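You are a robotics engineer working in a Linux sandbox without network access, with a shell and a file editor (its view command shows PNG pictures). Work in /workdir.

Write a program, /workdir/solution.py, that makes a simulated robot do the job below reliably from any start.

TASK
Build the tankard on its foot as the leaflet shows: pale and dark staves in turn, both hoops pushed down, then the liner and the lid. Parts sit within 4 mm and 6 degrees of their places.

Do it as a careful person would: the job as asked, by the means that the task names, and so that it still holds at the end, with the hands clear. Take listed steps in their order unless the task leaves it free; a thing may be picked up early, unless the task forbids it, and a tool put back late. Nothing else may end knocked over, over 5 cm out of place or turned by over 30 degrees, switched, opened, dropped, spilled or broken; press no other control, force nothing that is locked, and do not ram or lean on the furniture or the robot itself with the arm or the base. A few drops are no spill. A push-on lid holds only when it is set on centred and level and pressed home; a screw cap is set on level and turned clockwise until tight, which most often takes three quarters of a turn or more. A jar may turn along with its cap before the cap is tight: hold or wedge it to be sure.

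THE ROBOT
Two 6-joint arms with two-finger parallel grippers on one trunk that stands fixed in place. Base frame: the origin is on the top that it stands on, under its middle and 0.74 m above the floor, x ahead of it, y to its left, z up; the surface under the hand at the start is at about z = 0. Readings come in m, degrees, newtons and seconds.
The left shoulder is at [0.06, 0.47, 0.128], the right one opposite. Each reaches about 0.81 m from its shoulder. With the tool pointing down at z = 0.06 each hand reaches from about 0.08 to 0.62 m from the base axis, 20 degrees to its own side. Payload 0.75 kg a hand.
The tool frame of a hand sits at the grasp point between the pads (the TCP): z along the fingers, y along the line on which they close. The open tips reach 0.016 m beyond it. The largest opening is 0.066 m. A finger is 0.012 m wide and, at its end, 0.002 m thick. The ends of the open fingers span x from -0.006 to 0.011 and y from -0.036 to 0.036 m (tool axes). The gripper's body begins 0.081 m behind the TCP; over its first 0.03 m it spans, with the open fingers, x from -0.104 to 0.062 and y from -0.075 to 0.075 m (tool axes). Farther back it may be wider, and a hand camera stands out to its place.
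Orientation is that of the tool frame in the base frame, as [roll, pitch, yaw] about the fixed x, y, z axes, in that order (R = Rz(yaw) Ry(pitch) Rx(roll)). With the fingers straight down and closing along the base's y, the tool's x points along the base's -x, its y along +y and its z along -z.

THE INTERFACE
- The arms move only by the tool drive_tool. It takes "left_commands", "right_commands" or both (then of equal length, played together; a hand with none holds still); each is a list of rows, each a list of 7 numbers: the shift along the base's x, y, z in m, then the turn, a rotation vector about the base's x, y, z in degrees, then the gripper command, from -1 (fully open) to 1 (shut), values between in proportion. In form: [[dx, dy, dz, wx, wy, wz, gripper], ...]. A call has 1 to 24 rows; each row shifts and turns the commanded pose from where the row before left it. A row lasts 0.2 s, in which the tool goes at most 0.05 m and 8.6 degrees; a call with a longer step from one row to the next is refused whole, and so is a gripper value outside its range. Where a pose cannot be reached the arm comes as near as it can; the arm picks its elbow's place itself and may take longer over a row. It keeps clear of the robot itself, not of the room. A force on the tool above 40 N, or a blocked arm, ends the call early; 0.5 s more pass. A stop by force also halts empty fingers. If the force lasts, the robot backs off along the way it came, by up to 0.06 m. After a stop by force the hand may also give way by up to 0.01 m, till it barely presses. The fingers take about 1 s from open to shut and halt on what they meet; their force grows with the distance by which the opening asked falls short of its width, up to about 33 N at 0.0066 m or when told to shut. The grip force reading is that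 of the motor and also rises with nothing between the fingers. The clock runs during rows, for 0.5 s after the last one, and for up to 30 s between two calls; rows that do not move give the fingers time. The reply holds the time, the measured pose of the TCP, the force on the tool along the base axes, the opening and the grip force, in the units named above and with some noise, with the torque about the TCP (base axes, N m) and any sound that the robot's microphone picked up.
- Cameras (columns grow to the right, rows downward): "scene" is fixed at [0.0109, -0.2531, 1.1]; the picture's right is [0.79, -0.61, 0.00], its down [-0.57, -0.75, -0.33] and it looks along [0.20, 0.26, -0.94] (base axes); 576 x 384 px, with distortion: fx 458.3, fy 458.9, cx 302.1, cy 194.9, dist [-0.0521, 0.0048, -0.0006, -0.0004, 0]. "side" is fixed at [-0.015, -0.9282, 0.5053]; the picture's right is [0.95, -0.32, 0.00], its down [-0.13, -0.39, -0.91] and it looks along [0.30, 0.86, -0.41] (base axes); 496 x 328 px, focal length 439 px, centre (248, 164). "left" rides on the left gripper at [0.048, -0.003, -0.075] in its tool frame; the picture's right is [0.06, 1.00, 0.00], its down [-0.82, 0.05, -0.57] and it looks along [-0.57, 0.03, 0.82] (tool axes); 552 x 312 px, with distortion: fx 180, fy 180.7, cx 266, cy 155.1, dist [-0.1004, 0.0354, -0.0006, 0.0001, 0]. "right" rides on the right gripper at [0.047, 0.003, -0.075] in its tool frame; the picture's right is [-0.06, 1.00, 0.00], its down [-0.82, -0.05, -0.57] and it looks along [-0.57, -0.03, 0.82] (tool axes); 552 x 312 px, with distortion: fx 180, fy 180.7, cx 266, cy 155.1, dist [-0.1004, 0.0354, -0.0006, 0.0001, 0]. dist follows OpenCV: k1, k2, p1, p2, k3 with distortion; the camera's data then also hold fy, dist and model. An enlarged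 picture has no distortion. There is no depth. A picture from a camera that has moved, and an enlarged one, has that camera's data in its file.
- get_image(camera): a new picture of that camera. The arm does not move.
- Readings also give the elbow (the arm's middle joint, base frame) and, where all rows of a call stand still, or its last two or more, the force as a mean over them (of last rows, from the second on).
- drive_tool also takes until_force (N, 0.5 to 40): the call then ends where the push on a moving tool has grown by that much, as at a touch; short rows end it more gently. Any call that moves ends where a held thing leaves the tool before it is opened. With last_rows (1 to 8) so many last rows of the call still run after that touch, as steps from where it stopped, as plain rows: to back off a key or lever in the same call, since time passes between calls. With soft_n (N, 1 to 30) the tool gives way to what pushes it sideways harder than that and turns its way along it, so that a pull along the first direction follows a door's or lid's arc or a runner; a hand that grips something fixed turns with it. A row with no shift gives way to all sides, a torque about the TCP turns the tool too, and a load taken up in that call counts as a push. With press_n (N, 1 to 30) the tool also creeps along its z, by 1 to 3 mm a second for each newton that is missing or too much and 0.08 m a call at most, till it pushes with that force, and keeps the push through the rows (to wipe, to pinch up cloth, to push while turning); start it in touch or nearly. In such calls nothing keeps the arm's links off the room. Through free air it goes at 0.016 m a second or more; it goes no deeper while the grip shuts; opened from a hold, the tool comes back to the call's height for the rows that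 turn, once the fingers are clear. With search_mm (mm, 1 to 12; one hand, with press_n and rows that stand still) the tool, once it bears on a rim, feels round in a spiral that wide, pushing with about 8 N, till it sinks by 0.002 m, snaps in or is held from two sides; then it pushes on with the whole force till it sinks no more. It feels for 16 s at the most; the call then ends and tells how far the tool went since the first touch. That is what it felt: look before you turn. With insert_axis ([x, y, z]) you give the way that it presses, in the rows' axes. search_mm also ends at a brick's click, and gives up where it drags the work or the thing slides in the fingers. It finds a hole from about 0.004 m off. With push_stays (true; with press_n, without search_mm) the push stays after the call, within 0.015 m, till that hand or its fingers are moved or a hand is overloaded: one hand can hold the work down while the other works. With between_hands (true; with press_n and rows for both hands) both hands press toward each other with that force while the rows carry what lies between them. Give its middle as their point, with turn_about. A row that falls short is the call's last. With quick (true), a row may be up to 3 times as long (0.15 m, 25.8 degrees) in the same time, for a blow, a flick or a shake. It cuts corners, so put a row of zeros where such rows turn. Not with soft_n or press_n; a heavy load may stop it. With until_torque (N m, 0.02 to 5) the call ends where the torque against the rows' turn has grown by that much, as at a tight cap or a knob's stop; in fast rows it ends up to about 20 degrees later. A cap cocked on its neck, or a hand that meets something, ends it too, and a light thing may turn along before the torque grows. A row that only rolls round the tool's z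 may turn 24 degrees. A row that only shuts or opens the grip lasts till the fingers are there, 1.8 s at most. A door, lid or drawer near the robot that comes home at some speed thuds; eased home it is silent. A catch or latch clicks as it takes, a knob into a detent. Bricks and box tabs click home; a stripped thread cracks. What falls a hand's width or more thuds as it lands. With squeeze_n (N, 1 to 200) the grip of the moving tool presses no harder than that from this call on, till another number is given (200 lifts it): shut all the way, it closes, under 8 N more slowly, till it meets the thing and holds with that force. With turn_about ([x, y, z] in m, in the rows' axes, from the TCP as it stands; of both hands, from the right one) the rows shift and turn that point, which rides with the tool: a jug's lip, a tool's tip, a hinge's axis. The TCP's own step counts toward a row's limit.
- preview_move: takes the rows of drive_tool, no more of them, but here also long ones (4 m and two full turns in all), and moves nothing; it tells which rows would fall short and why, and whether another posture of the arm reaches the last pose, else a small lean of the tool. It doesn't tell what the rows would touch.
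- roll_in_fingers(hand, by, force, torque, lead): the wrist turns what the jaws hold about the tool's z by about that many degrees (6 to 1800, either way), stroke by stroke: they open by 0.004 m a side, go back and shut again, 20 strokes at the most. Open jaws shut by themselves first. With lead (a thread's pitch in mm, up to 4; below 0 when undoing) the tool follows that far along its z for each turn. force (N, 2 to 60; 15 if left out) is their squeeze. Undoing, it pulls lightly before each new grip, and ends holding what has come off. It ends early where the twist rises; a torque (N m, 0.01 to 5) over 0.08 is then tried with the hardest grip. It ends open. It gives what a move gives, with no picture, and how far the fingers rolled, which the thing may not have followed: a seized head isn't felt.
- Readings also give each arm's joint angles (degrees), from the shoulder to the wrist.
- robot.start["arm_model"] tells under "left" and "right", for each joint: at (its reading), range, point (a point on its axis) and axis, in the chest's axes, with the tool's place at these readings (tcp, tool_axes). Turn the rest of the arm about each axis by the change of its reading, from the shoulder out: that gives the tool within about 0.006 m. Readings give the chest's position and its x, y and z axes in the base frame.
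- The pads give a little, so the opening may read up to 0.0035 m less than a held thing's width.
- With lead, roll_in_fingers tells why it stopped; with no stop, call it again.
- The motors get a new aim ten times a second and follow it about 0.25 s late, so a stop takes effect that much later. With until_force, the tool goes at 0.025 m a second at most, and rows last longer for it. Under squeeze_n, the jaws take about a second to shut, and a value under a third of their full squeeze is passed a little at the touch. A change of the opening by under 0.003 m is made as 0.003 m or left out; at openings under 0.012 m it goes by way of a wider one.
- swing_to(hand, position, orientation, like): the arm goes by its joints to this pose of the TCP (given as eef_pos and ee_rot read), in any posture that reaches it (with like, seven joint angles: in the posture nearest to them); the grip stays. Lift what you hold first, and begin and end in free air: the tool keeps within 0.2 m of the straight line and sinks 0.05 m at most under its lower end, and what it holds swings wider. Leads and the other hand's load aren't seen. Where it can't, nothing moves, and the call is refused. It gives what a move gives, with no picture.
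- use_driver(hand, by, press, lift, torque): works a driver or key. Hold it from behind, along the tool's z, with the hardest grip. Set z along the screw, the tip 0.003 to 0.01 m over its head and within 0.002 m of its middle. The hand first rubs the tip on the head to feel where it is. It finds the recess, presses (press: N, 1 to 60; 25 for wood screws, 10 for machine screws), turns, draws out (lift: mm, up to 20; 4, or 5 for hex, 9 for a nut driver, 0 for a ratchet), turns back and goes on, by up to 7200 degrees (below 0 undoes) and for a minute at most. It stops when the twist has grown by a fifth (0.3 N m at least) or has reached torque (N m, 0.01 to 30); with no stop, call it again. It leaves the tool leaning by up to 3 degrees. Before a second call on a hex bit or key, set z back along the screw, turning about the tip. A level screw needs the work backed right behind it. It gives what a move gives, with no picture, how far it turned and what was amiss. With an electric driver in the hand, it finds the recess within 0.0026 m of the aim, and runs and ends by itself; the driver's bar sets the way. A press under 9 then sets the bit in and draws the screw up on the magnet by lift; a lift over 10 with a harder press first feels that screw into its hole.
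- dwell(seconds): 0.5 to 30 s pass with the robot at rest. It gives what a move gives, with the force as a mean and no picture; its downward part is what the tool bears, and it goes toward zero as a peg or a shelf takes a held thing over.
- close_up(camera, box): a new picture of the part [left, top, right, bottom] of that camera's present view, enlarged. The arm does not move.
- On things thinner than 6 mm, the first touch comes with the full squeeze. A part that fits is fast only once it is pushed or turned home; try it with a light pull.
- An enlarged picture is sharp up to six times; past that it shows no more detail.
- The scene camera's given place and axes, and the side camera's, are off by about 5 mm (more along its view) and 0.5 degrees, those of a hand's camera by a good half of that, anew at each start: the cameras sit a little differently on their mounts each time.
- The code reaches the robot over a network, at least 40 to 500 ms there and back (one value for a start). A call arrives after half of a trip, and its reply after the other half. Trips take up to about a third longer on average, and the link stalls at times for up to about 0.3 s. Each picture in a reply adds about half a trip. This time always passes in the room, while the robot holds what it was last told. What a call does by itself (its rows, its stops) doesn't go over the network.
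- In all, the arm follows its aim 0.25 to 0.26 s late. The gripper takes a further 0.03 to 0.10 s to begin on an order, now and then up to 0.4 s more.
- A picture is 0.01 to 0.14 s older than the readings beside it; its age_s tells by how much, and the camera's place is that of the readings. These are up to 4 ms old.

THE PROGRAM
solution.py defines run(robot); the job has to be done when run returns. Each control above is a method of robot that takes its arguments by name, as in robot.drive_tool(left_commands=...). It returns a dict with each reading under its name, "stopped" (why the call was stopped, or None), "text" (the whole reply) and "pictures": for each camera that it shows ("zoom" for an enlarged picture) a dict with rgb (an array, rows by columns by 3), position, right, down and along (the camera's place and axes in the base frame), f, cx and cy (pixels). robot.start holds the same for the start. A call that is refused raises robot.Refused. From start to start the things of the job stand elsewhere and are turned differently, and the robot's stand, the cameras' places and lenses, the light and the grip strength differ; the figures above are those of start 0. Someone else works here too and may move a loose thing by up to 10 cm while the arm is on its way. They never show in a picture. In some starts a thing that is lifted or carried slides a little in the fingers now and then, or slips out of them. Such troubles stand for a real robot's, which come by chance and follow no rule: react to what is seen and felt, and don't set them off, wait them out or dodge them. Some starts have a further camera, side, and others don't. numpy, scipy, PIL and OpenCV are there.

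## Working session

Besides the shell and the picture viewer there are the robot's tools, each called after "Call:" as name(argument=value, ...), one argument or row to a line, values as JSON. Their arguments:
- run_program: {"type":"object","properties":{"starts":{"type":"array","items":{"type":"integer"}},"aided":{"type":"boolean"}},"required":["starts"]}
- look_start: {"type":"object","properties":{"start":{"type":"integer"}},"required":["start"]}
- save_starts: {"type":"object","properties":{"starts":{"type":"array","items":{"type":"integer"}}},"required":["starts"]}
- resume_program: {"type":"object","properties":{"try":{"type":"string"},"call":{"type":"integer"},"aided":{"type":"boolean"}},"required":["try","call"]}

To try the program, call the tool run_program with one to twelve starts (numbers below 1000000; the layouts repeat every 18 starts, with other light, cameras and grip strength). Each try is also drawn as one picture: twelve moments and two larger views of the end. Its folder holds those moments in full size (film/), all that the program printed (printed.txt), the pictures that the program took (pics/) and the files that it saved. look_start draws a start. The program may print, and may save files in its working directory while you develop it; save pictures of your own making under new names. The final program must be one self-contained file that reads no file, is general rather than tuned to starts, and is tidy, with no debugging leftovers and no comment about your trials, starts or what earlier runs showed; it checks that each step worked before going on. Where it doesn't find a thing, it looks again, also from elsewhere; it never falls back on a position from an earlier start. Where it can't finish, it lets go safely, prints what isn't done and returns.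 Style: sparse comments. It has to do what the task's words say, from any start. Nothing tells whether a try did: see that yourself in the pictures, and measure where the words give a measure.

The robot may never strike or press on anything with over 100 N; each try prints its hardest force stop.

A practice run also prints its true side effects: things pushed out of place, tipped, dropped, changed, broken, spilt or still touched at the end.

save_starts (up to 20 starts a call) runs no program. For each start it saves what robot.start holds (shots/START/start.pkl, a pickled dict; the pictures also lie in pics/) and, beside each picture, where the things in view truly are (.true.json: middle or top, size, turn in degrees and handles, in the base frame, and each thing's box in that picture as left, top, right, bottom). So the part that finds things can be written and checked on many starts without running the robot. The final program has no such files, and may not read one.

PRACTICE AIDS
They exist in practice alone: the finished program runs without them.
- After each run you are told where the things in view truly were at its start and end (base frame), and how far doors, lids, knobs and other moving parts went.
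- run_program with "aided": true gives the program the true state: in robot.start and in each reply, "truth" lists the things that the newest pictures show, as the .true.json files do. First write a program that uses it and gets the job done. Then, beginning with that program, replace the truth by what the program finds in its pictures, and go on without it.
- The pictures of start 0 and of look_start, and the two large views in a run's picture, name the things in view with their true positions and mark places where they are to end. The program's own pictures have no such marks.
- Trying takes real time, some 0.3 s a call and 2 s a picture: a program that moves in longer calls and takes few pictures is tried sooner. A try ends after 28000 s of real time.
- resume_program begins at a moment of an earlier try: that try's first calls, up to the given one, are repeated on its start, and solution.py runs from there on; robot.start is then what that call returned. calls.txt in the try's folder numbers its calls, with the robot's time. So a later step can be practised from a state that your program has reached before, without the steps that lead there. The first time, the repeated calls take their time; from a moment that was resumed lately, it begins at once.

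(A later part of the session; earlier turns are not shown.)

```bash
cd /workdir && cat src/d_arm.py src/e_bench.py
```

```text
# ---------------------------------------------------------------- the arms

JOINTS = [0, 1, 3, 4, 5, 6]
ROW_SHIFT, ROW_TURN = 0.04, rad(8)
SHOULDER = np.eye(6)[1]
RUN_UP = rad([0.35, 0.5, 0.9, 0.8, 0.9, 0.6])


class Arm:
    """One arm: its kinematics, its calibration against the jig and its moves."""

    def __init__(self, robot, side):
        self.robot, self.side, self.sign = robot, side, 1 if side == "left" else -1
        # The shape in the fingers, its pose in the tool's frame as this hand's camera and as both cameras
        # see it, where it was taken from and the opening at which it was gripped.
        self.load, self.sits, self.held, self.source, self.gripped = None, None, None, None, 0.0
        model = robot.start["arm_model"][side]
        point = np.array(model["point"]) + robot.start["chest position"]
        self.shoulder = point[1]
        self.upper, self.fore = norm(point[3] - point[1]), norm(point[5] - point[3])
        self.hand = norm(np.array(model["tcp"]) + robot.start["chest position"] - point[5])
        self.crook = np.arccos((point[3] - point[1])[2] / self.upper) * np.sign(model["at"][1] + 11) - rad(model["at"][1])
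        sense = np.sign(model["axis"][0][2])
        self.sense = np.array([sense, 1, 1, sense, 1, sense])
        self.limits = np.sort(rad(np.array(model["range"])[JOINTS]) * self.sense[:, None], 1)
        self.read(robot.start)
        self.lens = View(robot.start["pictures"][side])
        self.mount = inv(self.told) @ self.lens.told
        self.way = np.zeros(6)
        # How far the command must lead each joint for it to move up, or down.
        self.lead = rad([[0.16, -0.2, -0.03, 0.17, 0.22, 0.18], [-0.16, -2.2, -0.94, -0.15, -0.28, -0.18]])
        self.command, self.grip = self.forward(self.q - rad([0, 0.87, 0.38, 0, 0, 0])), -1.0
        # Calibration: joint offsets, sag, the camera's seat and the base's place.
        self.jig = np.eye(4)
        self.state = np.zeros(21)
        self.cov = np.diag(np.r_[rad([2, 2, 2.5, 3, 3, 3]), rad([0.3, 0.5, 1.0]), [0.003] * 3, rad([0.4] * 3),
                                 [0.015, 0.015, 0.003], rad([0.4, 0.4, 1.5])] ** 2)
        self.fixed_at = None

    # -- kinematics

    def frames(self, q):
        base = rz(q[0])
        elbow = self.shoulder + base @ ry(q[1] + self.crook)[:, 2] * self.upper
        R = base @ ry(q[1] + q[2])
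        wrist = elbow + R[:, 2] * self.fore
        R = R @ rz(q[3]) @ ry(q[4]) @ rz(q[5])
        return elbow, wrist, pose(wrist + R[:, 2] * self.hand, R)

    def forward(self, q):
        return self.frames(q)[2]

    def stretch(self, T):
        return norm(T[:3, 3] - T[:3, 2] * self.hand - self.shoulder)

    def inverse(self, T):
        w = T[:3, 3] - T[:3, 2] * self.hand - self.shoulder
        d, a, b = norm(w), self.upper, self.fore
        bend = np.arccos(np.clip((d * d - a * a - b * b) / (2 * a * b), -1, 1))
        upper = np.arctan2(np.hypot(w[0], w[1]), w[2]) - np.arctan2(b * np.sin(bend), a + b * np.cos(bend))
        base = np.arctan2(w[1], w[0])
        R = (rz(base) @ ry(upper + bend)).T @ T[:3, :3]
        return np.array([base, upper - self.crook, bend + self.crook, np.arctan2(R[1, 2], R[0, 2]),
                         np.arccos(np.clip(R[2, 2], -1, 1)), np.arctan2(R[2, 1], -R[2, 0])])

    def refined(self, q, T, trust):
        """Joint readings that agree better with the reading T of the tool."""
        back, weight = inv(self.forward(q)), np.array([25, 25, 25, 1, 1, 1])
        J = np.stack([weight * twist_of(back @ self.forward(q + d)) / 1e-5 for d in np.eye(6) * 1e-5], 1)
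        return q + np.linalg.solve(J.T @ J + trust * np.eye(6), J.T @ (weight * twist_of(back @ T)))

    def offsets(self, q, state):
        fore = q[1] + q[2]
        wrist = np.sin(fore) * np.cos(q[4]) + np.cos(fore) * np.sin(q[4]) * np.cos(q[3])
        return state[:6] + [0, state[6] * (np.sin(q[1] + self.crook) + 0.6 * np.sin(fore)),
                            state[7] * np.sin(fore), 0, state[8] * wrist, 0]

    def tool_at(self, q, state=None):
        state = self.state if state is None else state
        return twist(state[15:]) @ inv(self.jig) @ self.forward(q + self.offsets(q, state))

    def seat(self, state=None):
        return self.mount @ twist((self.state if state is None else state)[9:15])

    def tool(self):
        return self.tool_at(self.q)

    def camera(self):
        return self.tool() @ self.seat()

    def joints_for(self, T):
        """The readings at which the tool truly is at T, and how much room is left to the limits."""
        own = self.jig @ inv(twist(self.state[15:])) @ T
        q = self.inverse(own)
        q = q - self.offsets(q - self.state[:6], self.state)
        span = self.upper + self.fore
        spare = min(span - 0.002 - self.stretch(own), span - 0.002 - self.stretch(self.forward(q)),
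                    0.15 * (np.minimum(q - self.limits[:, 0], self.limits[:, 1] - q).min() - rad(2)),
                    0.15 * (q[4] - rad(12)), 0.15 * (q[2] - self.crook - rad(6)))
        return q, spare

    # -- calibration

    def linearised(self, measure):
        T = measure(self.state)
        return T, np.stack([twist_of(inv(T) @ measure(self.state + d)) / 1e-5 for d in np.eye(21) * 1e-5], 1)

    def learn(self, H, fit, floor):
        noise = np.linalg.inv(fit.info + np.eye(6)) + np.diag(floor ** 2)
        plain = np.linalg.solve(fit.info + np.eye(6), np.linalg.inv(fit.cov) @ fit.x)
        gain = self.cov @ H.T @ np.linalg.inv(H @ self.cov @ H.T + noise)
        self.state = self.state + gain @ plain
        self.cov = self.cov - gain @ H @ self.cov

    def seat_camera(self):
        """Finds how the camera sits on the open hand from the fingertips in its picture."""
        view = self.look()
        T, H = self.linearised(lambda s: inv(self.seat(s)))
        spread = spread_of(0.003, 0.3)
        starts = [T @ pose(d) for d in itertools.product((-0.003, 0, 0.003), repeat=3)]
        fit = max((Fit([view], finger_edges, T, spread, (4, 3, 2), s) for s in starts), key=lambda f: f.count)
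        if fit.share > 0.6:
            self.learn(H, fit, np.r_[[0.0002] * 3, [rad(0.1)] * 3])
        return fit.share > 0.6

    def locate(self, views, marks):
        """Corrects the calibration by the fixed edges, marks(eye), in pictures taken from the present pose."""
        first, rng = self.fixed_at is None, np.random.default_rng(0)
        if not first:
            drift = rad(0.03) + min(0.002 * np.abs(self.q - self.fixed_at).max(), rad(0.1))
            self.cov[:6, :6] += np.eye(6) * drift ** 2
        # The first correction is large, so it only serves as the starting point of a second one.
        for rough in (True, False) if first else (False,):
            T, H = self.linearised(lambda s: inv(self.tool_at(self.q, s) @ self.seat(s)))
            spread = H @ self.cov @ H.T
            fit, wide = Fit(views, marks, T, spread, (5, 3, 2, 1.5)), 1.5 * spread + spread_of(0.004, 0.7)
            for _ in range(5 if rough else 1):
                for _, step in roam(lambda steps, _: jig_scores(views[0], T @ steps), wide, rng) if fit.share < 0.55 + 0.15 * rough else ():
                    other = Fit(views, marks, T, wide, (12, 8, 5, 3, 2), T @ step)
                    fit = other if other.count > 1.1 * fit.count else fit
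            if fit.count < 45 or fit.share < 0.48 + 0.06 * rough:
                return None
            before = self.cov
            self.learn(H, fit, np.r_[[0.0001] * 3, [rad(0.05)] * 3])
            if rough:
                self.cov = before
        self.fixed_at = self.q
        return fit

    # -- pictures

    def view_of(self, picture):
        """A resting arm creeps, so each picture also renews its readings."""
        view = View(picture)
        self.q = self.refined(self.q, view.told @ inv(self.mount), 1e-4)
        return view

    def look(self):
        return self.view_of(self.robot.get_image(camera=self.side)["pictures"][self.side])

    def zoom(self, X, margin=6):
        """An enlarged picture round these points of the camera's frame."""
        uv = self.lens.pixels(X)
        half = ((np.ptp(uv, axis=0) / 2 + margin) / self.lens.size).max().clip(0.09, 0.49) * self.lens.size
        middle = ((uv.min(0) + uv.max(0)) / 2).clip(half, self.lens.size - half)
        box = [int(v) for v in np.r_[middle - half, middle + half]]
        return self.view_of(self.robot.close_up(camera=self.side, box=box)["pictures"]["zoom"])

    def clear(self, X):
        """Which points of the camera's frame lie ahead of the fingers or between them."""
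        x, y, z = np.moveaxis(X @ self.seat()[:3, :3].T, -1, 0)
        return (x > -0.52 * z) | (np.abs(y) < 5 * self.width * z)

    def solids(self, but=None):
        fingers = [solid(self.tool(), finger_corners(self.width, s)) for s in (1, -1)]
        return fingers + ([self.load.solid(self.tool() @ self.held)] if self.load not in (None, but) else [])

    def points(self):
        """Points on the hand and its load, in the tool's frame."""
        return np.vstack([hand_points(self.width)] + ([apply(self.held, self.load.points)] if self.load else []))

    # -- moves

    def read(self, reply):
        key = self.side + "_"
        self.told = pose(reply[key + "eef_pos"], Rotation.from_euler("xyz", reply[key + "ee_rot"], degrees=True).as_matrix())
        self.q = self.refined(rad(np.array(reply[key + "joint angles"])[JOINTS]) * self.sense, self.told, 1)
        self.width = reply[key + "grip_width"]
        self.force = np.array(reply[key + "contact_force"])
        self.stopped = reply["stopped"]

    def aim(self):
        return self.inverse(self.command)

    def rows_to(self, T):
        shift, spin = T[:3, 3] - self.command[:3, 3], turn_of(T[:3, :3] @ self.command[:3, :3].T)
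        n = max(1, int(np.ceil(max(norm(shift) / 0.048, norm(spin) / rad(8.4)))))
        self.command = T
        return [[*map(float, shift / n), *map(float, deg(spin) / n), self.grip]] * n

    def send(self, rows, **options):
        for i in range(0, len(rows), 24):
            self.read(self.robot.drive_tool(**{self.side + "_commands": rows[i:i + 24]}, **options))
            if self.stopped:
                self.command, self.way = self.told, np.zeros(6)
            if self.load and (self.width < 0.4 * self.gripped or "left the tool" in (self.stopped or "")):
                self.load = None
                raise Lost("it slipped out of the fingers")
            if self.stopped:
                return False
        return True

    def still(self, n=1):
        return [[0.0] * 6 + [self.grip]] * n

    def set_grip(self, width, wait=1, **options):
        self.grip = float(np.clip(1 - 2 * width / OPEN, -1, 1))
        return self.send(self.still(wait), **options)

    def usual_lead(self, q, way):
        sag = SHOULDER * rad(0.2 if way[1] > 0 else 1.3) * (np.sin(q[1] + self.crook) - 0.52)
        return np.where(way > 0, self.lead[0], self.lead[1]) - sag

    def rows_along(self, path, gently):
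        """Rows through joint readings, each joint's command leading it across its dead band.

        Going gently, the shoulder is given a row of its own to turn about, so that the tool does not dip.
        """
        rows, at, lead = [], self.q.copy(), self.aim() - self.q
        for q in path:
            go = np.abs(q - at) > rad([0.035, 0.05, 0.05, 0.08, 0.08, 0.15])
            way = np.where(go, np.sign(q - at), self.way)
            usual = self.usual_lead(q, way)
            lead = np.where(way != self.way, usual, np.where(go, np.clip(lead, usual - rad(0.5), usual + rad(0.5)), lead))
            if gently and (way != self.way)[1]:
                rows += self.rows_to(self.forward(at + lead))
            self.way, at = way, np.where(go, q, at)
            rows += self.rows_to(self.forward(at + lead))
        return rows

    def follow(self, path, gently=False, rest=1, free=True):
        """Moves through joint readings. A move in free air also teaches how far the joints trail."""
        driven = np.ptp([self.q, *path], axis=0) > rad(0.2)
        if not self.send(self.rows_along(path, gently) + self.still(rest)):
            return False
        surprise = (self.aim() - self.q - self.usual_lead(self.q, self.way)).clip(-rad(0.7), rad(0.7))
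        self.lead[(self.way <= 0) * 1, range(6)] += 0.08 * surprise * driven * free
        return True

    def sunk_to(self, q, point, z):
        """The readings at which the shoulder alone has brought this point of the tool to height z."""
        here, there = (apply(self.tool_at(q + d * SHOULDER), point)[2] for d in (0, 0.01))
        return q + SHOULDER * 0.01 * (z - here) / (there - here)

    def settle(self, T, point, above, back, tolerance, tries=7):
        """Stops above T so that the shoulder alone will bring this point of the tool down within tolerance.

        The joints stick in very small moves, so they come in with a run-up from back, as often as it takes.
        Tells by how much the point will miss.
        """
        target = apply(T, point)
        goal = self.sunk_to(self.joints_for(T)[0], point, target[2] + above)
        points, hover = np.array([point, point, (0, 0, 0)]), self.tool_at(goal)
        run_up = self.joints_for(moved(hover, back))[0] - goal
        choices = [np.where(np.abs(run_up) < RUN_UP, RUN_UP * s, run_up) for s in itertools.product((1, -1), repeat=6)]
        run_up = min(choices, key=lambda d: norm(apply(self.tool_at(goal + d), points) - apply(hover, points) - back))
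        bias, count, active = np.zeros(6), np.ones(6), np.ones(6, bool)
        for _ in range(tries):
            if not self.follow([np.where(active, goal + bias + s * run_up, self.q) for s in (1, 1, 0.5, 0)], gently=True):
                return np.inf
            miss = apply(self.tool_at(self.sunk_to(self.q, point, target[2])), point) - target
            ahead, aside = np.abs(miss @ rz(self.q[0])[:, :2]) > tolerance
            note('settle', miss @ rz(self.q[0]) * 1e3, (apply(self.tool(), point) - target)[2] * 1e3, deg(self.q - goal), active * 1)
            if not (ahead or aside):
                break
            ahead |= (apply(self.tool(), point) - target)[2] < above - 0.005
            count += active
            bias = bias + active * (goal - self.q).clip(-rad(1), rad(1)) / np.minimum(count, 3)
            active = np.array([aside, ahead, ahead, aside, ahead, aside])
        return norm(miss)

    def sink(self, point, z):
        q = self.sunk_to(self.q, point, z)
        return self.follow(np.linspace(self.q, q, 2 + int(abs(q - self.q)[1] / rad(0.4)))[1:], gently=True, rest=2, free=False)

    def line(self, A, B, step=ROW_SHIFT):
        """Poses from A to B on a straight line, turning the way that the wrist allows."""
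        qa, qb = self.joints_for(A)[0], self.joints_for(B)[0]
        R = B[:3, :3] @ A[:3, :3].T
        yaw = np.arctan2(R[1, 0] - R[0, 1], R[0, 0] + R[1, 1])
        wanted = (qb - qa)[0] - (qb - qa)[5]
        yaw = wanted + wrap(yaw - wanted)
        swing = turn_of(rz(-yaw) @ R)
        shift = B[:3, 3] - A[:3, 3]
        n = max(1, int(np.ceil(max(norm(shift) / step, np.hypot(yaw, norm(swing)) / ROW_TURN))))
        return [pose(A[:3, 3] + s * shift, rz(s * yaw) @ turn(s * swing) @ A[:3, :3]) for s in np.arange(1, n + 1) / n]

    def through(self, poses, step=ROW_SHIFT):
        out = [self.tool()]
        for T in poses:
            out += self.line(out[-1], T, step)
        return out[1:]

    def go(self, *poses, step=ROW_SHIFT, **options):
        path = [self.joints_for(T) for T in self.through(poses, step)]
        if min(spare for _, spare in path) < -0.004:
            raise Trouble(f"the {self.side} arm cannot reach")
        return self.follow([q for q, _ in path], **options)

    def lift(self):
        self.go(raised(self.tool(), 0.034), step=0.01, gently=True)

    def tools_at(self, Q):
        """The tool's poses for many joint readings at once."""
        Q = Q + self.offsets(self.q, self.state)
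        base = Rotation.from_euler("z", Q[:, :1])
        upper = base * Rotation.from_euler("y", Q[:, 1:2] + self.crook)
        fore = base * Rotation.from_euler("y", Q[:, 1:2] + Q[:, 2:3])
        M = np.tile(np.eye(4), (len(Q), 1, 1))
        M[:, :3, :3] = (fore * Rotation.from_euler("ZYZ", Q[:, 3:])).as_matrix()
        M[:, :3, 3] = self.shoulder + upper.apply(UP * self.upper) + fore.apply(UP * self.fore) + M[:, :3, 2] * self.hand
        return twist(self.state[15:]) @ inv(self.jig) @ M

    def route(self, goal, points, ground):
        """Joint readings from here to goal that keep these points of the tool above the ground."""
        s = np.linspace(0, 1, 31)[:, None]
        bumps = np.maximum(0, 1 - 3 * np.abs(s - [1 / 3, 2 / 3]))
        rng = np.random.default_rng(0)
        width = rad([6, 10, 14, 8, 14, 10])

        def paths(X):
            Q = self.q + s * (goal - self.q) + bumps @ X
            low = np.minimum(self.limits[:, 0] + rad(3), np.minimum(self.q, goal))
            high = np.maximum(self.limits[:, 1] - rad(3), np.maximum(self.q, goal))
            low[[2, 4]] = np.minimum([self.crook + rad(15), rad(15)], np.minimum(self.q, goal)[[2, 4]])
            return Q.clip(low, high)

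        def judge(X):
            Q = paths(X)
            M = self.tools_at(Q.reshape(-1, 6))
            depth = ground.depth(points @ M[:, :3, :3].transpose(0, 2, 1) + M[:, None, :3, 3]).max(1).reshape(len(X), -1)
            length = norm(np.diff(Q, axis=1), axis=2).sum(1)
            allowed = np.maximum(0, np.maximum(depth[:, :1] * (1 - 5 * s.T), depth[:, -1:] * (5 * s.T - 4)))
            over = np.maximum(0, depth - allowed)
            return length + 60 * over.sum(1) + 200 * over.max(1), over.max(1)

        best = np.zeros((1, 2, 6))
        for k in range(24):
            cost, over = judge(best)
            if over[0] < 0.001 and (k == 0 or k % 8 == 0):
                return paths(best[:1])[0]
            X = best[rng.integers(len(best), size=200)] + rng.normal(size=(200, 2, 6)) * width * 0.7 ** (k % 8)
            X = np.concatenate([best, X])
            best = X[np.argsort(judge(X)[0])[:8]]
        if judge(best)[1][0] > 0.005:
            raise Trouble(f"there is no free way for the {self.side} arm")
        return paths(best[:1])[0]

    def travel(self, T, ground):
        """Goes to T round what stands about."""
        goal, spare = self.joints_for(T)
        if spare < -0.004:
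            raise Trouble(f"the {self.side} arm cannot reach")
        Q = self.route(goal, self.points(), ground)
        M = self.tools_at(Q)
        if np.abs(Q - np.linspace(Q[0], Q[-1], len(Q))).max() > rad(20): note('DETOUR', self.side, deg(np.abs(Q - np.linspace(Q[0], Q[-1], len(Q))).max(0)), M[[0, -1], :3, 3].ravel() * 1e3)
        steps = np.maximum(np.abs(np.diff(Q, axis=0)).max(1) / rad(7), norm(np.diff(M[:, :3, 3], axis=0), axis=1) / ROW_SHIFT)
        time = np.r_[0, np.cumsum(steps + 1e-6)] / (0.7 if self.load else 1)
        ticks = np.linspace(0, time[-1], int(time[-1]) + 2)
        ticks = np.r_[ticks[1:-1], (ticks[-2] + 3 * ticks[-1]) / 4, ticks[-1]]
        if not self.follow(np.stack([np.interp(ticks, time, q) for q in Q.T], 1), rest=2):
            raise Trouble(f"the {self.side} arm was stopped on its way")


# --------------------------------------------------------------- the bench

class Ground:
    """Heights of what stands about, grown by a margin. Each block is (points round its outline, top)."""
    CELL, LOW, SIZE = 0.002, np.array([-0.6, -0.7]), (560, 700)

    def __init__(self, blocks, margin):
        self.heights = np.zeros(self.SIZE, np.float32)
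        for outline, top in sorted(blocks, key=lambda block: block[1]):
            cells = np.round((np.asarray(outline)[:, :2] - self.LOW) / self.CELL).astype(np.int32)
            cv2.fillConvexPoly(self.heights, cv2.convexHull(cells[:, ::-1].copy()), float(top))
        # Beside a block the ground falls away steeply, so depth also tells how near its side a point is.
        self.near = [self.heights]
        for k in range(round(margin / self.CELL)):
            shape = cv2.MORPH_CROSS if k % 2 == 0 else cv2.MORPH_RECT
            self.near.append(cv2.dilate(self.near[-1], cv2.getStructuringElement(shape, (3, 3))))
        self.near, self.margin = np.stack(self.near, -1), margin

    def cells(self, P):
        return tuple(np.moveaxis(np.round((P[..., :2] - self.LOW) / self.CELL).clip(0, np.array(self.SIZE) - 1).astype(int), -1, 0))

    def depth(self, P):
        """How far each point is inside the margin; more than the margin means a touch."""
        i, j = self.cells(P)
        z = P[..., 2]
        out = np.zeros(z.shape, np.float32)
        close = self.near[i, j, -1] + self.margin > z
        under = self.near[i[close], j[close]] - z[close][:, None]
        aside = self.CELL * np.arange(self.near.shape[-1])
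        out[close] = self.margin - np.maximum(aside, -under).min(1) + 0.3 * np.maximum(under[:, 0], 0)
        return out


def rectangle(x0, x1, y0, y1):
    return np.array([[x0, y0], [x1, y0], [x1, y1], [x0, y1]])


def disc(middle, r):
    return np.asarray(middle)[:2] + circle(r, 0, 16)[:, :2]


def posts(r, top):
    return np.vstack([circle(r, z, 16)[:, :3] for z in (0, top)])


class Bench:
    """What is known of the things on the bench."""

    def __init__(self, jig):
        self.jig = jig
        self.racked = {(side, k): rack_place(side, k) for side in (1, -1) for k in range(6)}
        self.standing, self.loose, self.fitted = {}, {}, {}
        self.sway = np.zeros(3)

    def things(self, but=()):
        staves = [(STAVE, T) for T in (*self.racked.values(), *self.standing.values())]
        parts = [(PARTS[name].shape, T) for name, T in (*self.loose.items(), *self.fitted.items())]
        return [(shape, T) for shape, T in staves + parts if all(T is not other for other in but)]

    def solids(self, but=()):
        return [solid(pose(STAND), posts(STAND_RADIUS - 0.006, STAND_TOP))] + [shape.solid(T) for shape, T in self.things(but)]

    def ring(self, low):
        """The foot and the standing staves from some height up, as one shape."""
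        def edges(eye):
            rows = np.vstack([foot_edges(eye)] + [placed(T, stave_edges(apply(inv(T), eye))) for T in self.standing.values()])
            rows = rows[rows[:, 2] > low]
            return rows[::len(rows) // 700 + 1]
        return SimpleNamespace(edges=edges, points=np.vstack([circle(0.046, z, 12)[:, :3] for z in (low, STAVE_TOP)]))

    def marks(self, solids):
        """The fixed edges that a camera can see past these further solids."""
        solids = solids + self.solids()

        def model(eye):
            edges = [placed(T, stave_edges(apply(inv(T), eye))[::3]) for T in self.racked.values()]
            return unhidden(np.vstack([jig_edges(eye)] + [e[e[:, 2] > BOSS_TOP] for e in edges]), eye, solids)
        return model

    def ground(self, margin, but=(), more=()):
        base = inv(self.jig)
        blocks = [(disc([0, 0], FOOT_RADIUS), BOSS_TOP), (rectangle(-0.07, 0.07, -0.07, 0.07), PLATE_TOP),
                  (disc(STAND, STAND_RADIUS), STAND_TOP), (disc(base[:3, 3], 0.065), 1.2)]
        for side in (1, -1):
            mount = apply(base, [0.06, 0.47 * side, 0])
            blocks += [(rectangle(-0.14, 0.15, side * RACK_Y - 0.018, side * RACK_Y + 0.018), RACK_TOP),
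                       (disc(mount, 0.11), 0.04), (disc(mount, 0.065), 0.2), (rectangle(-0.6, 0.5, side * 0.56, side * 0.7), 0.12)]
        # The leaflet leans back behind the jig; the next kit lies to the left.
        blocks += [(rectangle(0.155 + d, 0.5, -0.215, 0.215), 1.65 * (d + 0.02)) for d in np.arange(0, 0.17, 0.02)]
        blocks += [(rectangle(-0.13, 0.14, 0.39, 0.7), 0.05), (rectangle(0.14, 0.5, 0.47, 0.7), 0.3), (rectangle(0.37, 0.5, -0.7, 0.7), 0.5)]
        things = [apply(T, shape.points) for shape, T in self.things(but)]
        return Ground(blocks + [(points, points[:, 2].max()) for points in (*things, *more)], margin)
```

```bash
cd /workdir && cat src/f_job.py src/g_staves.py
```

```text
# ----------------------------------------------------------------- the job

STAVE_FOOT = np.array([0.0065, 0.0, 0.0])
# The far half first. The row grows at both ends.
ORDER = (30, 60, 90, 0, 330, 300, 270, 240, 210, 180, 120, 150)
# Poses of the left hand, mirrored for the right: x, y, z, yaw and tilt.
CALIBRATION_VIEWS = ((-0.06, 0.13, 0.21, 0, 0), (-0.03, 0.1, 0.2, -60, 0), (-0.1, 0.1, 0.19, -10, 20),
                     (-0.02, 0.06, 0.17, -130, 5), (-0.04, 0.02, 0.16, -50, 25))
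SEARCH_VIEWS = ((-0.03, 0.35, 0.31, -90, 0), (-0.03, 0.26, 0.31, -90, 5), (-0.2, 0.18, 0.31, -90, 0), (0.07, 0.33, 0.3, -60, 5),
                (-0.18, 0.32, 0.31, -110, 0), (-0.05, 0.2, 0.3, -90, 22), (-0.22, 0.25, 0.31, -20, 0),
                (-0.1, 0.25, 0.31, -20, 0), (0.0, 0.28, 0.3, -10, 10), (0.0, 0.42, 0.31, -80, 0))
PUSH_OPENING = 0.05


class Job:
    def __init__(self, robot):
        self.robot = robot
        self.arms = {1: Arm(robot, "left"), -1: Arm(robot, "right")}
        self.bench = None
        self.todo = ["staves", *PARTS]

    # -- getting about

    def other(self, arm):
        return self.arms[-arm.sign]

    def ground(self, arm, margin=0.012):
        other = self.other(arm)
        return self.bench.ground(margin, more=[apply(other.tool(), other.points())])

    def park(self, arm):
        T = pose([-0.1, 0.33 * arm.sign, 0.22], DOWN)
        if norm((arm.tool() - T)[:3, 3]) > 0.04:
            arm.travel(T, self.ground(arm))

    def travel(self, arm, T, margin=0.012):
        self.park(self.other(arm))
        arm.travel(T, self.ground(arm, margin))

    def tour(self, arm, views):
        """Stops at each of these views that the arm can get to."""
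        for x, y, z, yaw, tilt in views:
            T = pose([x, y * arm.sign, z], rz(rad(yaw * arm.sign)) @ DOWN @ ry(-rad(tilt)))
            if arm.joints_for(T)[1] > 0:
                try:
                    self.travel(arm, T, 0.02)
                except Trouble:
                    continue
                yield

    def strain(self, arm, poses, ground, width):
        """A cost for reaching these poses of the tool with room to spare."""
        reached = [arm.joints_for(T) for T in poses]
        spare = min(spare for _, spare in reached)
        if spare < 0.002:
            return np.inf
        depth = max(ground.depth(apply(T, hand_points(width))).max() for T in poses)
        return np.inf if depth > ground.margin else 1000 * max(0.03 - spare, 0) + 4000 * depth + 3 * abs(reached[0][0][5])

    def easiest(self, arm, choices, ground, width, lifts=(0,)):
        """Of some (cost, pose of the tool), the one with the least cost and strain."""
        return min(((cost + self.strain(arm, [raised(T, z) for z in lifts], ground, width), T) for cost, T in choices),
                   key=lambda choice: choice[0], default=(np.inf, None))

    def watch(self, arm, best=140):
        """Puts the open hand where its camera has the tankard's mouth in view, near the best azimuth."""
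        views = [(abs(azimuth - best) + 300 * r + abs(tilt - 35), pinch(polar(r, rad(azimuth * arm.sign), z), 0, azimuth * arm.sign, tilt))
                 for azimuth in (95, 110, 125, 140) for r, z in ((0.12, 0.17), (0.15, 0.18), (0.18, 0.2)) for tilt in (35, 45)]
        cost, T = self.easiest(arm, views, self.ground(arm, 0.02), OPEN)
        if cost == np.inf:
            raise Trouble(f"the {arm.side} hand has no room to look from")
        if norm((arm.tool() - T)[:3, 3]) > 0.012:
            arm.travel(T, self.ground(arm))
        arm.set_grip(OPEN)
        self.fix(arm)

    def stand_back(self, arm):
        """Takes this hand away from the tankard, then lets both watch it."""
        self.park(self.other(arm))
        self.watch(arm)
        self.watch(self.other(arm))

    def two_looks(self):
        """Stops with both hands watching the tankard, then once more from elsewhere."""
        for azimuth in (140, 100):
            for arm in self.arms.values():
                self.watch(arm, azimuth)
            yield

    # -- measuring

    def hands(self, but=None):
        return [solid for arm in self.arms.values() for solid in arm.solids(but)]

    def fix(self, arm, views=()):
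        view = arm.look()
        before = arm.tool()  # dev
        fit = arm.locate([view, *views], self.bench.marks(self.hands()))
        note('fix', arm.side, fit and (fit.count, round(fit.share, 2)), twist_of(inv(before) @ arm.tool()) * [1e3, 1e3, 1e3, 57, 57, 57])
        if not self.bench.racked: keep('fix', view, T=inv(arm.camera()), E=self.bench.marks(self.hands())(arm.camera()[:3, 3]), cam=arm.camera())  # dev
        return fit

    def find_bench(self):
        """Finds the jig roughly, as most cameras see it."""
        pictures = self.robot.start["pictures"]
        for _ in range(3):
            places = [place for place, score in (find_jig(View(picture)) for picture in pictures.values()) if score > 0.18]
            if len(places) > 1:
                x, y, yaw = np.median(places, 0)
                self.bench = Bench(pose([x, y, 0], rz(yaw)))
                for arm in self.arms.values():
                    arm.jig = self.bench.jig
                return
            for arm in self.arms.values():
                arm.go(moved(arm.tool(), [0, 0.06 * arm.sign, 0.02]))
            pictures = {camera: self.robot.get_image(camera=camera)["pictures"][camera] for camera in pictures}
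        raise Trouble("the foot was not found")

    def calibrate(self):
        for side, arm in self.arms.items():
            seated = arm.seat_camera()
            arm.go(raised(arm.tool(), 0.015), pose([-0.1, 0.33 * side, 0.24], DOWN))
            if not (seated or arm.seat_camera()):
                raise Trouble(f"the {arm.side} camera does not see its fingers")
        for arm in self.arms.values():
            known = arm.state, arm.cov.copy(), None
            for views in (CALIBRATION_VIEWS, CALIBRATION_VIEWS[::-1]):
                arm.state, arm.cov, arm.fixed_at = known
                if sum(self.fix(arm) is not None for _ in self.tour(arm, views)) > 2:
                    break
            else:
                raise Trouble(f"the {arm.side} camera does not see the foot")

    def see(self, arm, shape, T, spread, but=(), view=None):
        """Fits a thing that is thought to be at T; the fit, in the camera's frame, also has the picture and the pose found."""
        view = view or arm.zoom(apply(inv(arm.camera()) @ T, shape.points), 6 + 400 * np.sqrt(spread[2, 2]))
        solids = self.hands(shape) + self.bench.solids(but)

        def model(eye):
            return unhidden(shape.edges(eye), eye, solids, T)
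        fit = search([view], model, inv(arm.camera()) @ T, spread)
        fit.view, fit.pose, fit.doubt = view, arm.camera() @ fit.T, spread_of(0.0005, 0.5)
        note('see', arm.side, fit.count, round(fit.share, 2), fit.x * [1e3, 1e3, 1e3, 57, 57, 57])
        keep('see', view, T=fit.T, T0=inv(arm.camera()) @ T, E=model(inv(fit.T)[:3, 3]), cam=arm.camera(), **context(self, arm, shape, spread, but))
        return fit

    def see_held(self, arm):
        """Measures how the load sits in the fingers; gives the picture."""
        T, tips = arm.tool() @ arm.sits, inv(arm.sits) @ pose(TIPS - [0, 0, 0.003])
        spread = spread_of([0.002, 0.0012, 0.002], [1, 3, 1.5], tips)
        fit = self.see(arm, arm.load, T, spread)
        if fit.share < 0.62:
            wide = self.see(arm, arm.load, T, spread_of([0.005, 0.002, 0.006], [4, 10, 4], tips))
            fit = wide if wide.share > fit.share + 0.05 else fit
        if fit.share < 0.4:
            raise Trouble("it is not seen in the fingers")
        arm.held = arm.sits = arm.seat() @ fit.T
        return fit.view

    def see_mouth(self, views):
        """How far the staves' tops have swayed, from some (arm, picture); not a number if none shows them."""
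        mouth, spread = self.bench.ring(STAVE_TOP - 0.02), spread_of([0.003, 0.003, 0.001], [0.3, 0.3, 2], pose(UP * STAVE_TOP))
        fits = [fit for arm, view in views if (fit := self.see(arm, mouth, np.eye(4), spread, view=view)).share > 0.45]
        return apply(fuse(fits, spread), UP * STAVE_TOP) * [1, 1, 0] if fits else np.full(3, np.nan)

    def check_staves(self):
        for _ in self.two_looks():
            self.bench.sway = self.see_mouth([(arm, None) for arm in self.arms.values()])
            note('MOUTH', self.bench.sway * 1e3)
            if np.isfinite(self.bench.sway).all():
                return
        raise Trouble("the staves do not stand")

    def measure(self, arm, watcher):
        """Measures where the hand is and how its load sits.

        If the other hand watches, it sees the load from the side and tells how the tankard's mouth has swayed.
        """
        view = self.see_held(arm)
        fixed = self.fix(arm, [view])
        if not watcher:
            return np.zeros(3)
        T, tips = arm.tool() @ arm.held, inv(arm.held) @ pose(TIPS)
        spread = spread_of(0.004, 2, tips)
        aside = watcher.zoom(apply(inv(watcher.camera()), np.vstack([apply(T, arm.load.points), self.bench.ring(0.11).points])), 8)
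        fits = [self.see(arm, arm.load, T, spread, view=view), self.see(watcher, arm.load, T, spread, view=aside)]
        fits[0].doubt += spread_of(0.0007 if fixed else 0.002, 0.2 if fixed else 0.6, tips)
        step = fuse([fit for fit in fits if fit.share > 0.55], spread)
        arm.held = arm.held @ step
        note('fused', twist_of(step) * [1e3, 1e3, 1e3, 57, 57, 57], 'truth-own', versus(arm.load, T), 'truth-fused', versus(arm.load, T @ step))
        return self.see_mouth([(watcher, aside)])

    # -- handling

    def hover(self, arm, T, opening):
        arm.set_grip(opening)
        self.travel(arm, clear_of(T))

    def grip(self, arm, shape, source, grasp, width, **options):
        T = source @ grasp
        back = way_out(T)
        arm.go(moved(T, back * 0.009), step=0.015)
        arm.settle(T, TIPS, 0, back * 0.007, 0.001)
        if abs(apply(arm.tool(), TIPS)[2] - apply(T, TIPS)[2]) > 0.002:
            arm.sink(TIPS, apply(T, TIPS)[2])
        opening = arm.width
        arm.set_grip(0, wait=4, **options)
        note('width', arm.width * 1e3, (apply(arm.tool(), TIPS) - apply(T, TIPS)) * 1e3)
        if not 0.4 * width < arm.width < width + 0.004:
            self.let_go(arm, opening)
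            raise Lost("the fingers missed it")
        arm.load, arm.source, arm.gripped = shape, source, arm.width
        arm.held = arm.sits = inv(arm.tool()) @ source

    def enter(self, arm, mouth, point, wait, back, depth, tolerance, watcher=None, hidden=False):
        """Brings the load from its pose wait into an opening at mouth, till its point is some depth down.

        A load that is hidden there is checked by the readings alone.
        """
        level, above = apply(mouth, point)[2], 0.01 if watcher else 0.008
        at_rest = self.measure(arm, watcher)

        def measure():
            change = np.nan_to_num(self.measure(arm, watcher) - at_rest)
            if watcher: note('sway', at_rest * 1e3, change * 1e3)
            return unit(change) * max(norm(change) - 0.001, 0)

        def inside(sway):
            T = arm.tool() @ arm.held
            miss = apply(T, point) - apply(mouth, point) - sway
            note('entry', miss * 1e3, deg(turn_of(T[:3, :3] @ mouth[:3, :3].T)))
            return -miss[2] - (0.04 * lean(T) if watcher else 0) > depth and norm(miss[:2]) < 0.005

        for attempt in range(5):
            sway = measure() if attempt else np.zeros(3)
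            lead, T = apply(arm.held, point), moved(mouth, sway) @ inv(arm.held)
            arm.go(moved(T, back + UP * (above + 0.002)), step=0.01, gently=True)
            if arm.settle(T, lead, above, back, tolerance) < 0.0025:
                for push in (0.004, 0.006):
                    arm.sink(apply(arm.held, point), level - depth - push)
                    if inside(sway) and (hidden or inside(measure())):
                        return
            lift = level + 0.014 - apply(arm.tool() @ arm.held, point)[2]
            arm.go(raised(arm.tool(), max(lift, 0.008)), wait @ inv(arm.held), step=0.01, gently=True)
        raise Trouble("it does not go in")

    def let_go(self, arm, opening):
        arm.load = None
        arm.set_grip(opening, wait=3)
        arm.go(clear_of(arm.tool()), step=0.012, gently=True)

    def put_back(self, arm):
        """Sets the load, if there is one, down where it was taken from."""
        if arm.load:
            if norm((arm.tool() @ arm.held - arm.source)[:2, 3]) > 0.01:
                self.travel(arm, raised(arm.source, 0.034) @ inv(arm.held))
                with contextlib.suppress(Trouble):
                    self.measure(arm, None)
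                arm.settle(raised(arm.source, 0.016) @ inv(arm.held), apply(arm.held, STAVE_FOOT), 0.008, UP * 0.004, 0.0007)
            arm.go(arm.source @ inv(arm.held), step=0.004, gently=True, rest=2)
            self.let_go(arm, arm.gripped + 0.016)

    # -- the staves

    def stave_way(self, angle):
        """A stave comes in from outside and from the free side, where its wedge shape has room.

        Gives those two directions, its pose at the groove's mouth and its pose before that.
        """
        slot = slot_place(angle)
        free = [s for s in (1, -1) if (angle + 30 * s) % 360 not in self.bench.standing]
        aside = slot[:3, 1] * sum(free)
        away = slot[:3, 0] * (2, 1, 0.7)[len(free)] + aside
        mouth = moved(slot, UP * (BOSS_TOP - GROOVE_FLOOR) + aside * 0.0008)
        return away, aside, mouth, moved(mouth, UP * 0.022 + away * 0.01)

    def stave_grasp(self, arm, source, angle, least):
        """The cost and the grasp with which this arm takes a stave from source to a slot with the least reach to spare."""
        slot, wait, choices = slot_place(angle), self.stave_way(angle)[-1], []
        for side, tilt in itertools.product((1, -1), range(0, 31, 5)):
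            crowded = any(T is not source and a == (angle + 30 * side) % 360 for a, T in self.bench.standing.items())
            grasp = pinch([0.0045, 0, STAVE_LENGTH - 0.013], 0.001, 90 * side, tilt)
            poses = (clear_of(source @ grasp), raised(source @ grasp, 0.034), wait @ grasp, slot @ grasp, clear_of(slot @ grasp))
            spare = min(arm.joints_for(T)[1] for T in poses)
            if spare > least:
                choices.append((tilt + crowded * (tilt + 3) + 1500 * max(0.025 - spare, 0), grasp))
        return min(choices, key=lambda choice: choice[0], default=None)

    def plan_stave(self, angle):
        """Which stave goes to a slot, and its legs as (arm, slot, grasp). Out of reach, it waits in a free slot."""
        side = 1 if angle % 60 == 0 else -1
        arm, other = self.arms[side], self.arms[-side]
        staves = [(12 * key[1], key, source) for key, source in self.bench.racked.items() if key[0] == side]
        for least in (0.005, 0.002, -0.001):
            plans = [(found[0] - far, key, [(arm, angle, found[1])])
                     for far, key, source in staves if (found := self.stave_grasp(arm, source, angle, least))]
            for via in set(ORDER) - set(self.bench.standing) - {angle} if not plans else ():
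                second = self.stave_grasp(other, slot_place(via), angle, least)
                near = sum((via + d) % 360 in self.bench.standing for d in (30, -30))
                plans += [(first[0] + second[0] + 50 * near - far, key, [(arm, via, first[1]), (other, angle, second[1])])
                          for far, key, source in staves if second and (first := self.stave_grasp(arm, source, via, least))]
            if plans:
                note('least', least)
                return min(plans, key=lambda plan: plan[0])[1:]
        raise Trouble(f"no stave can be brought to the slot at {angle} degrees")

    def pick_stave(self, arm, source, grasp, from_foot):
        """Takes a stave from a rack or from the foot, which must not come along."""
        def foot_seen():
            return self.see(arm, self.bench.ring(0.02), np.eye(4), spread_of(0.0007, [0.3, 0.3, 1.5])).share if from_foot else 1

        before = foot_seen()
        self.grip(arm, STAVE, source, grasp, 0.009)
        arm.lift()
        if foot_seen() < 0.55 * before:
            note('JAM')
            raise Trouble("a stave sticks in the foot")

    def place_stave(self, arm, angle):
        slot, (away, aside, mouth, wait) = slot_place(angle), self.stave_way(angle)
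        behind = (angle + 30 * np.sign(inv(arm.held)[1, 0])) % 360 in self.bench.standing
        self.travel(arm, wait @ inv(arm.held))
        self.enter(arm, mouth, STAVE_FOOT, wait, (UP + away) * 0.004, 0.004, 0.0006, hidden=behind)
        arm.go(moved(slot, -aside * 0.0004 - UP * 0.001) @ inv(arm.held), step=0.004, rest=2)
        note('seat', twist_of(inv(slot) @ arm.tool() @ arm.held) * [1e3, 1e3, 1e3, 57, 57, 57], arm.force)
        if (arm.tool() @ arm.held)[2, 3] > GROOVE_FLOOR + 0.0015:
            arm.sink(apply(arm.held, STAVE_FOOT), GROOVE_FLOOR - 0.003)
        self.let_go(arm, 0.024)

    def stands(self, arm, angle):
        """Whether a stave is seen in this slot, from here or else from above it."""
        slot, spread = slot_place(angle), spread_of([0.0007, 0.0015, 0.001], 1.5)
        if self.see(arm, STAVE, slot, spread).share > 0.45:
            return True
        arm.set_grip(OPEN)
        return any(self.fix(arm) and self.see(arm, STAVE, slot, spread).share > 0.55 for _ in self.tour(arm, CALIBRATION_VIEWS))

    def move_stave(self, arm, shelf, key, grasp, angle):
        source = shelf[key]
        for _ in range(5):
            self.hover(arm, source @ grasp, 0.03)
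            self.fix(arm)
            del shelf[key]
            taken = False
            try:
                self.pick_stave(arm, source, grasp, shelf is self.bench.standing)
                taken = True
                self.place_stave(arm, angle)
            except Trouble as trouble:
                note('RETRY', angle, str(trouble))
                if arm.load or not taken:
                    self.put_back(arm)
                    shelf[key] = source
                    continue
            if not self.stands(arm, angle):
                break
            self.bench.standing[angle] = slot_place(angle)
            return
        raise Trouble(f"no stave stands in the slot at {angle} degrees")

    def build_staves(self):
        for angle in ORDER:
            key, legs = self.plan_stave(angle)
            note('PLAN', angle, key, [(a.side, v, round(deg(np.arccos(-g[2, 2])))) for a, v, g in legs])
            shelf = self.bench.racked
            for arm, slot, grasp in legs:
                self.move_stave(arm, shelf, key, grasp, slot)
                shelf, key = self.bench.standing, slot
        self.stand_back(arm)
```

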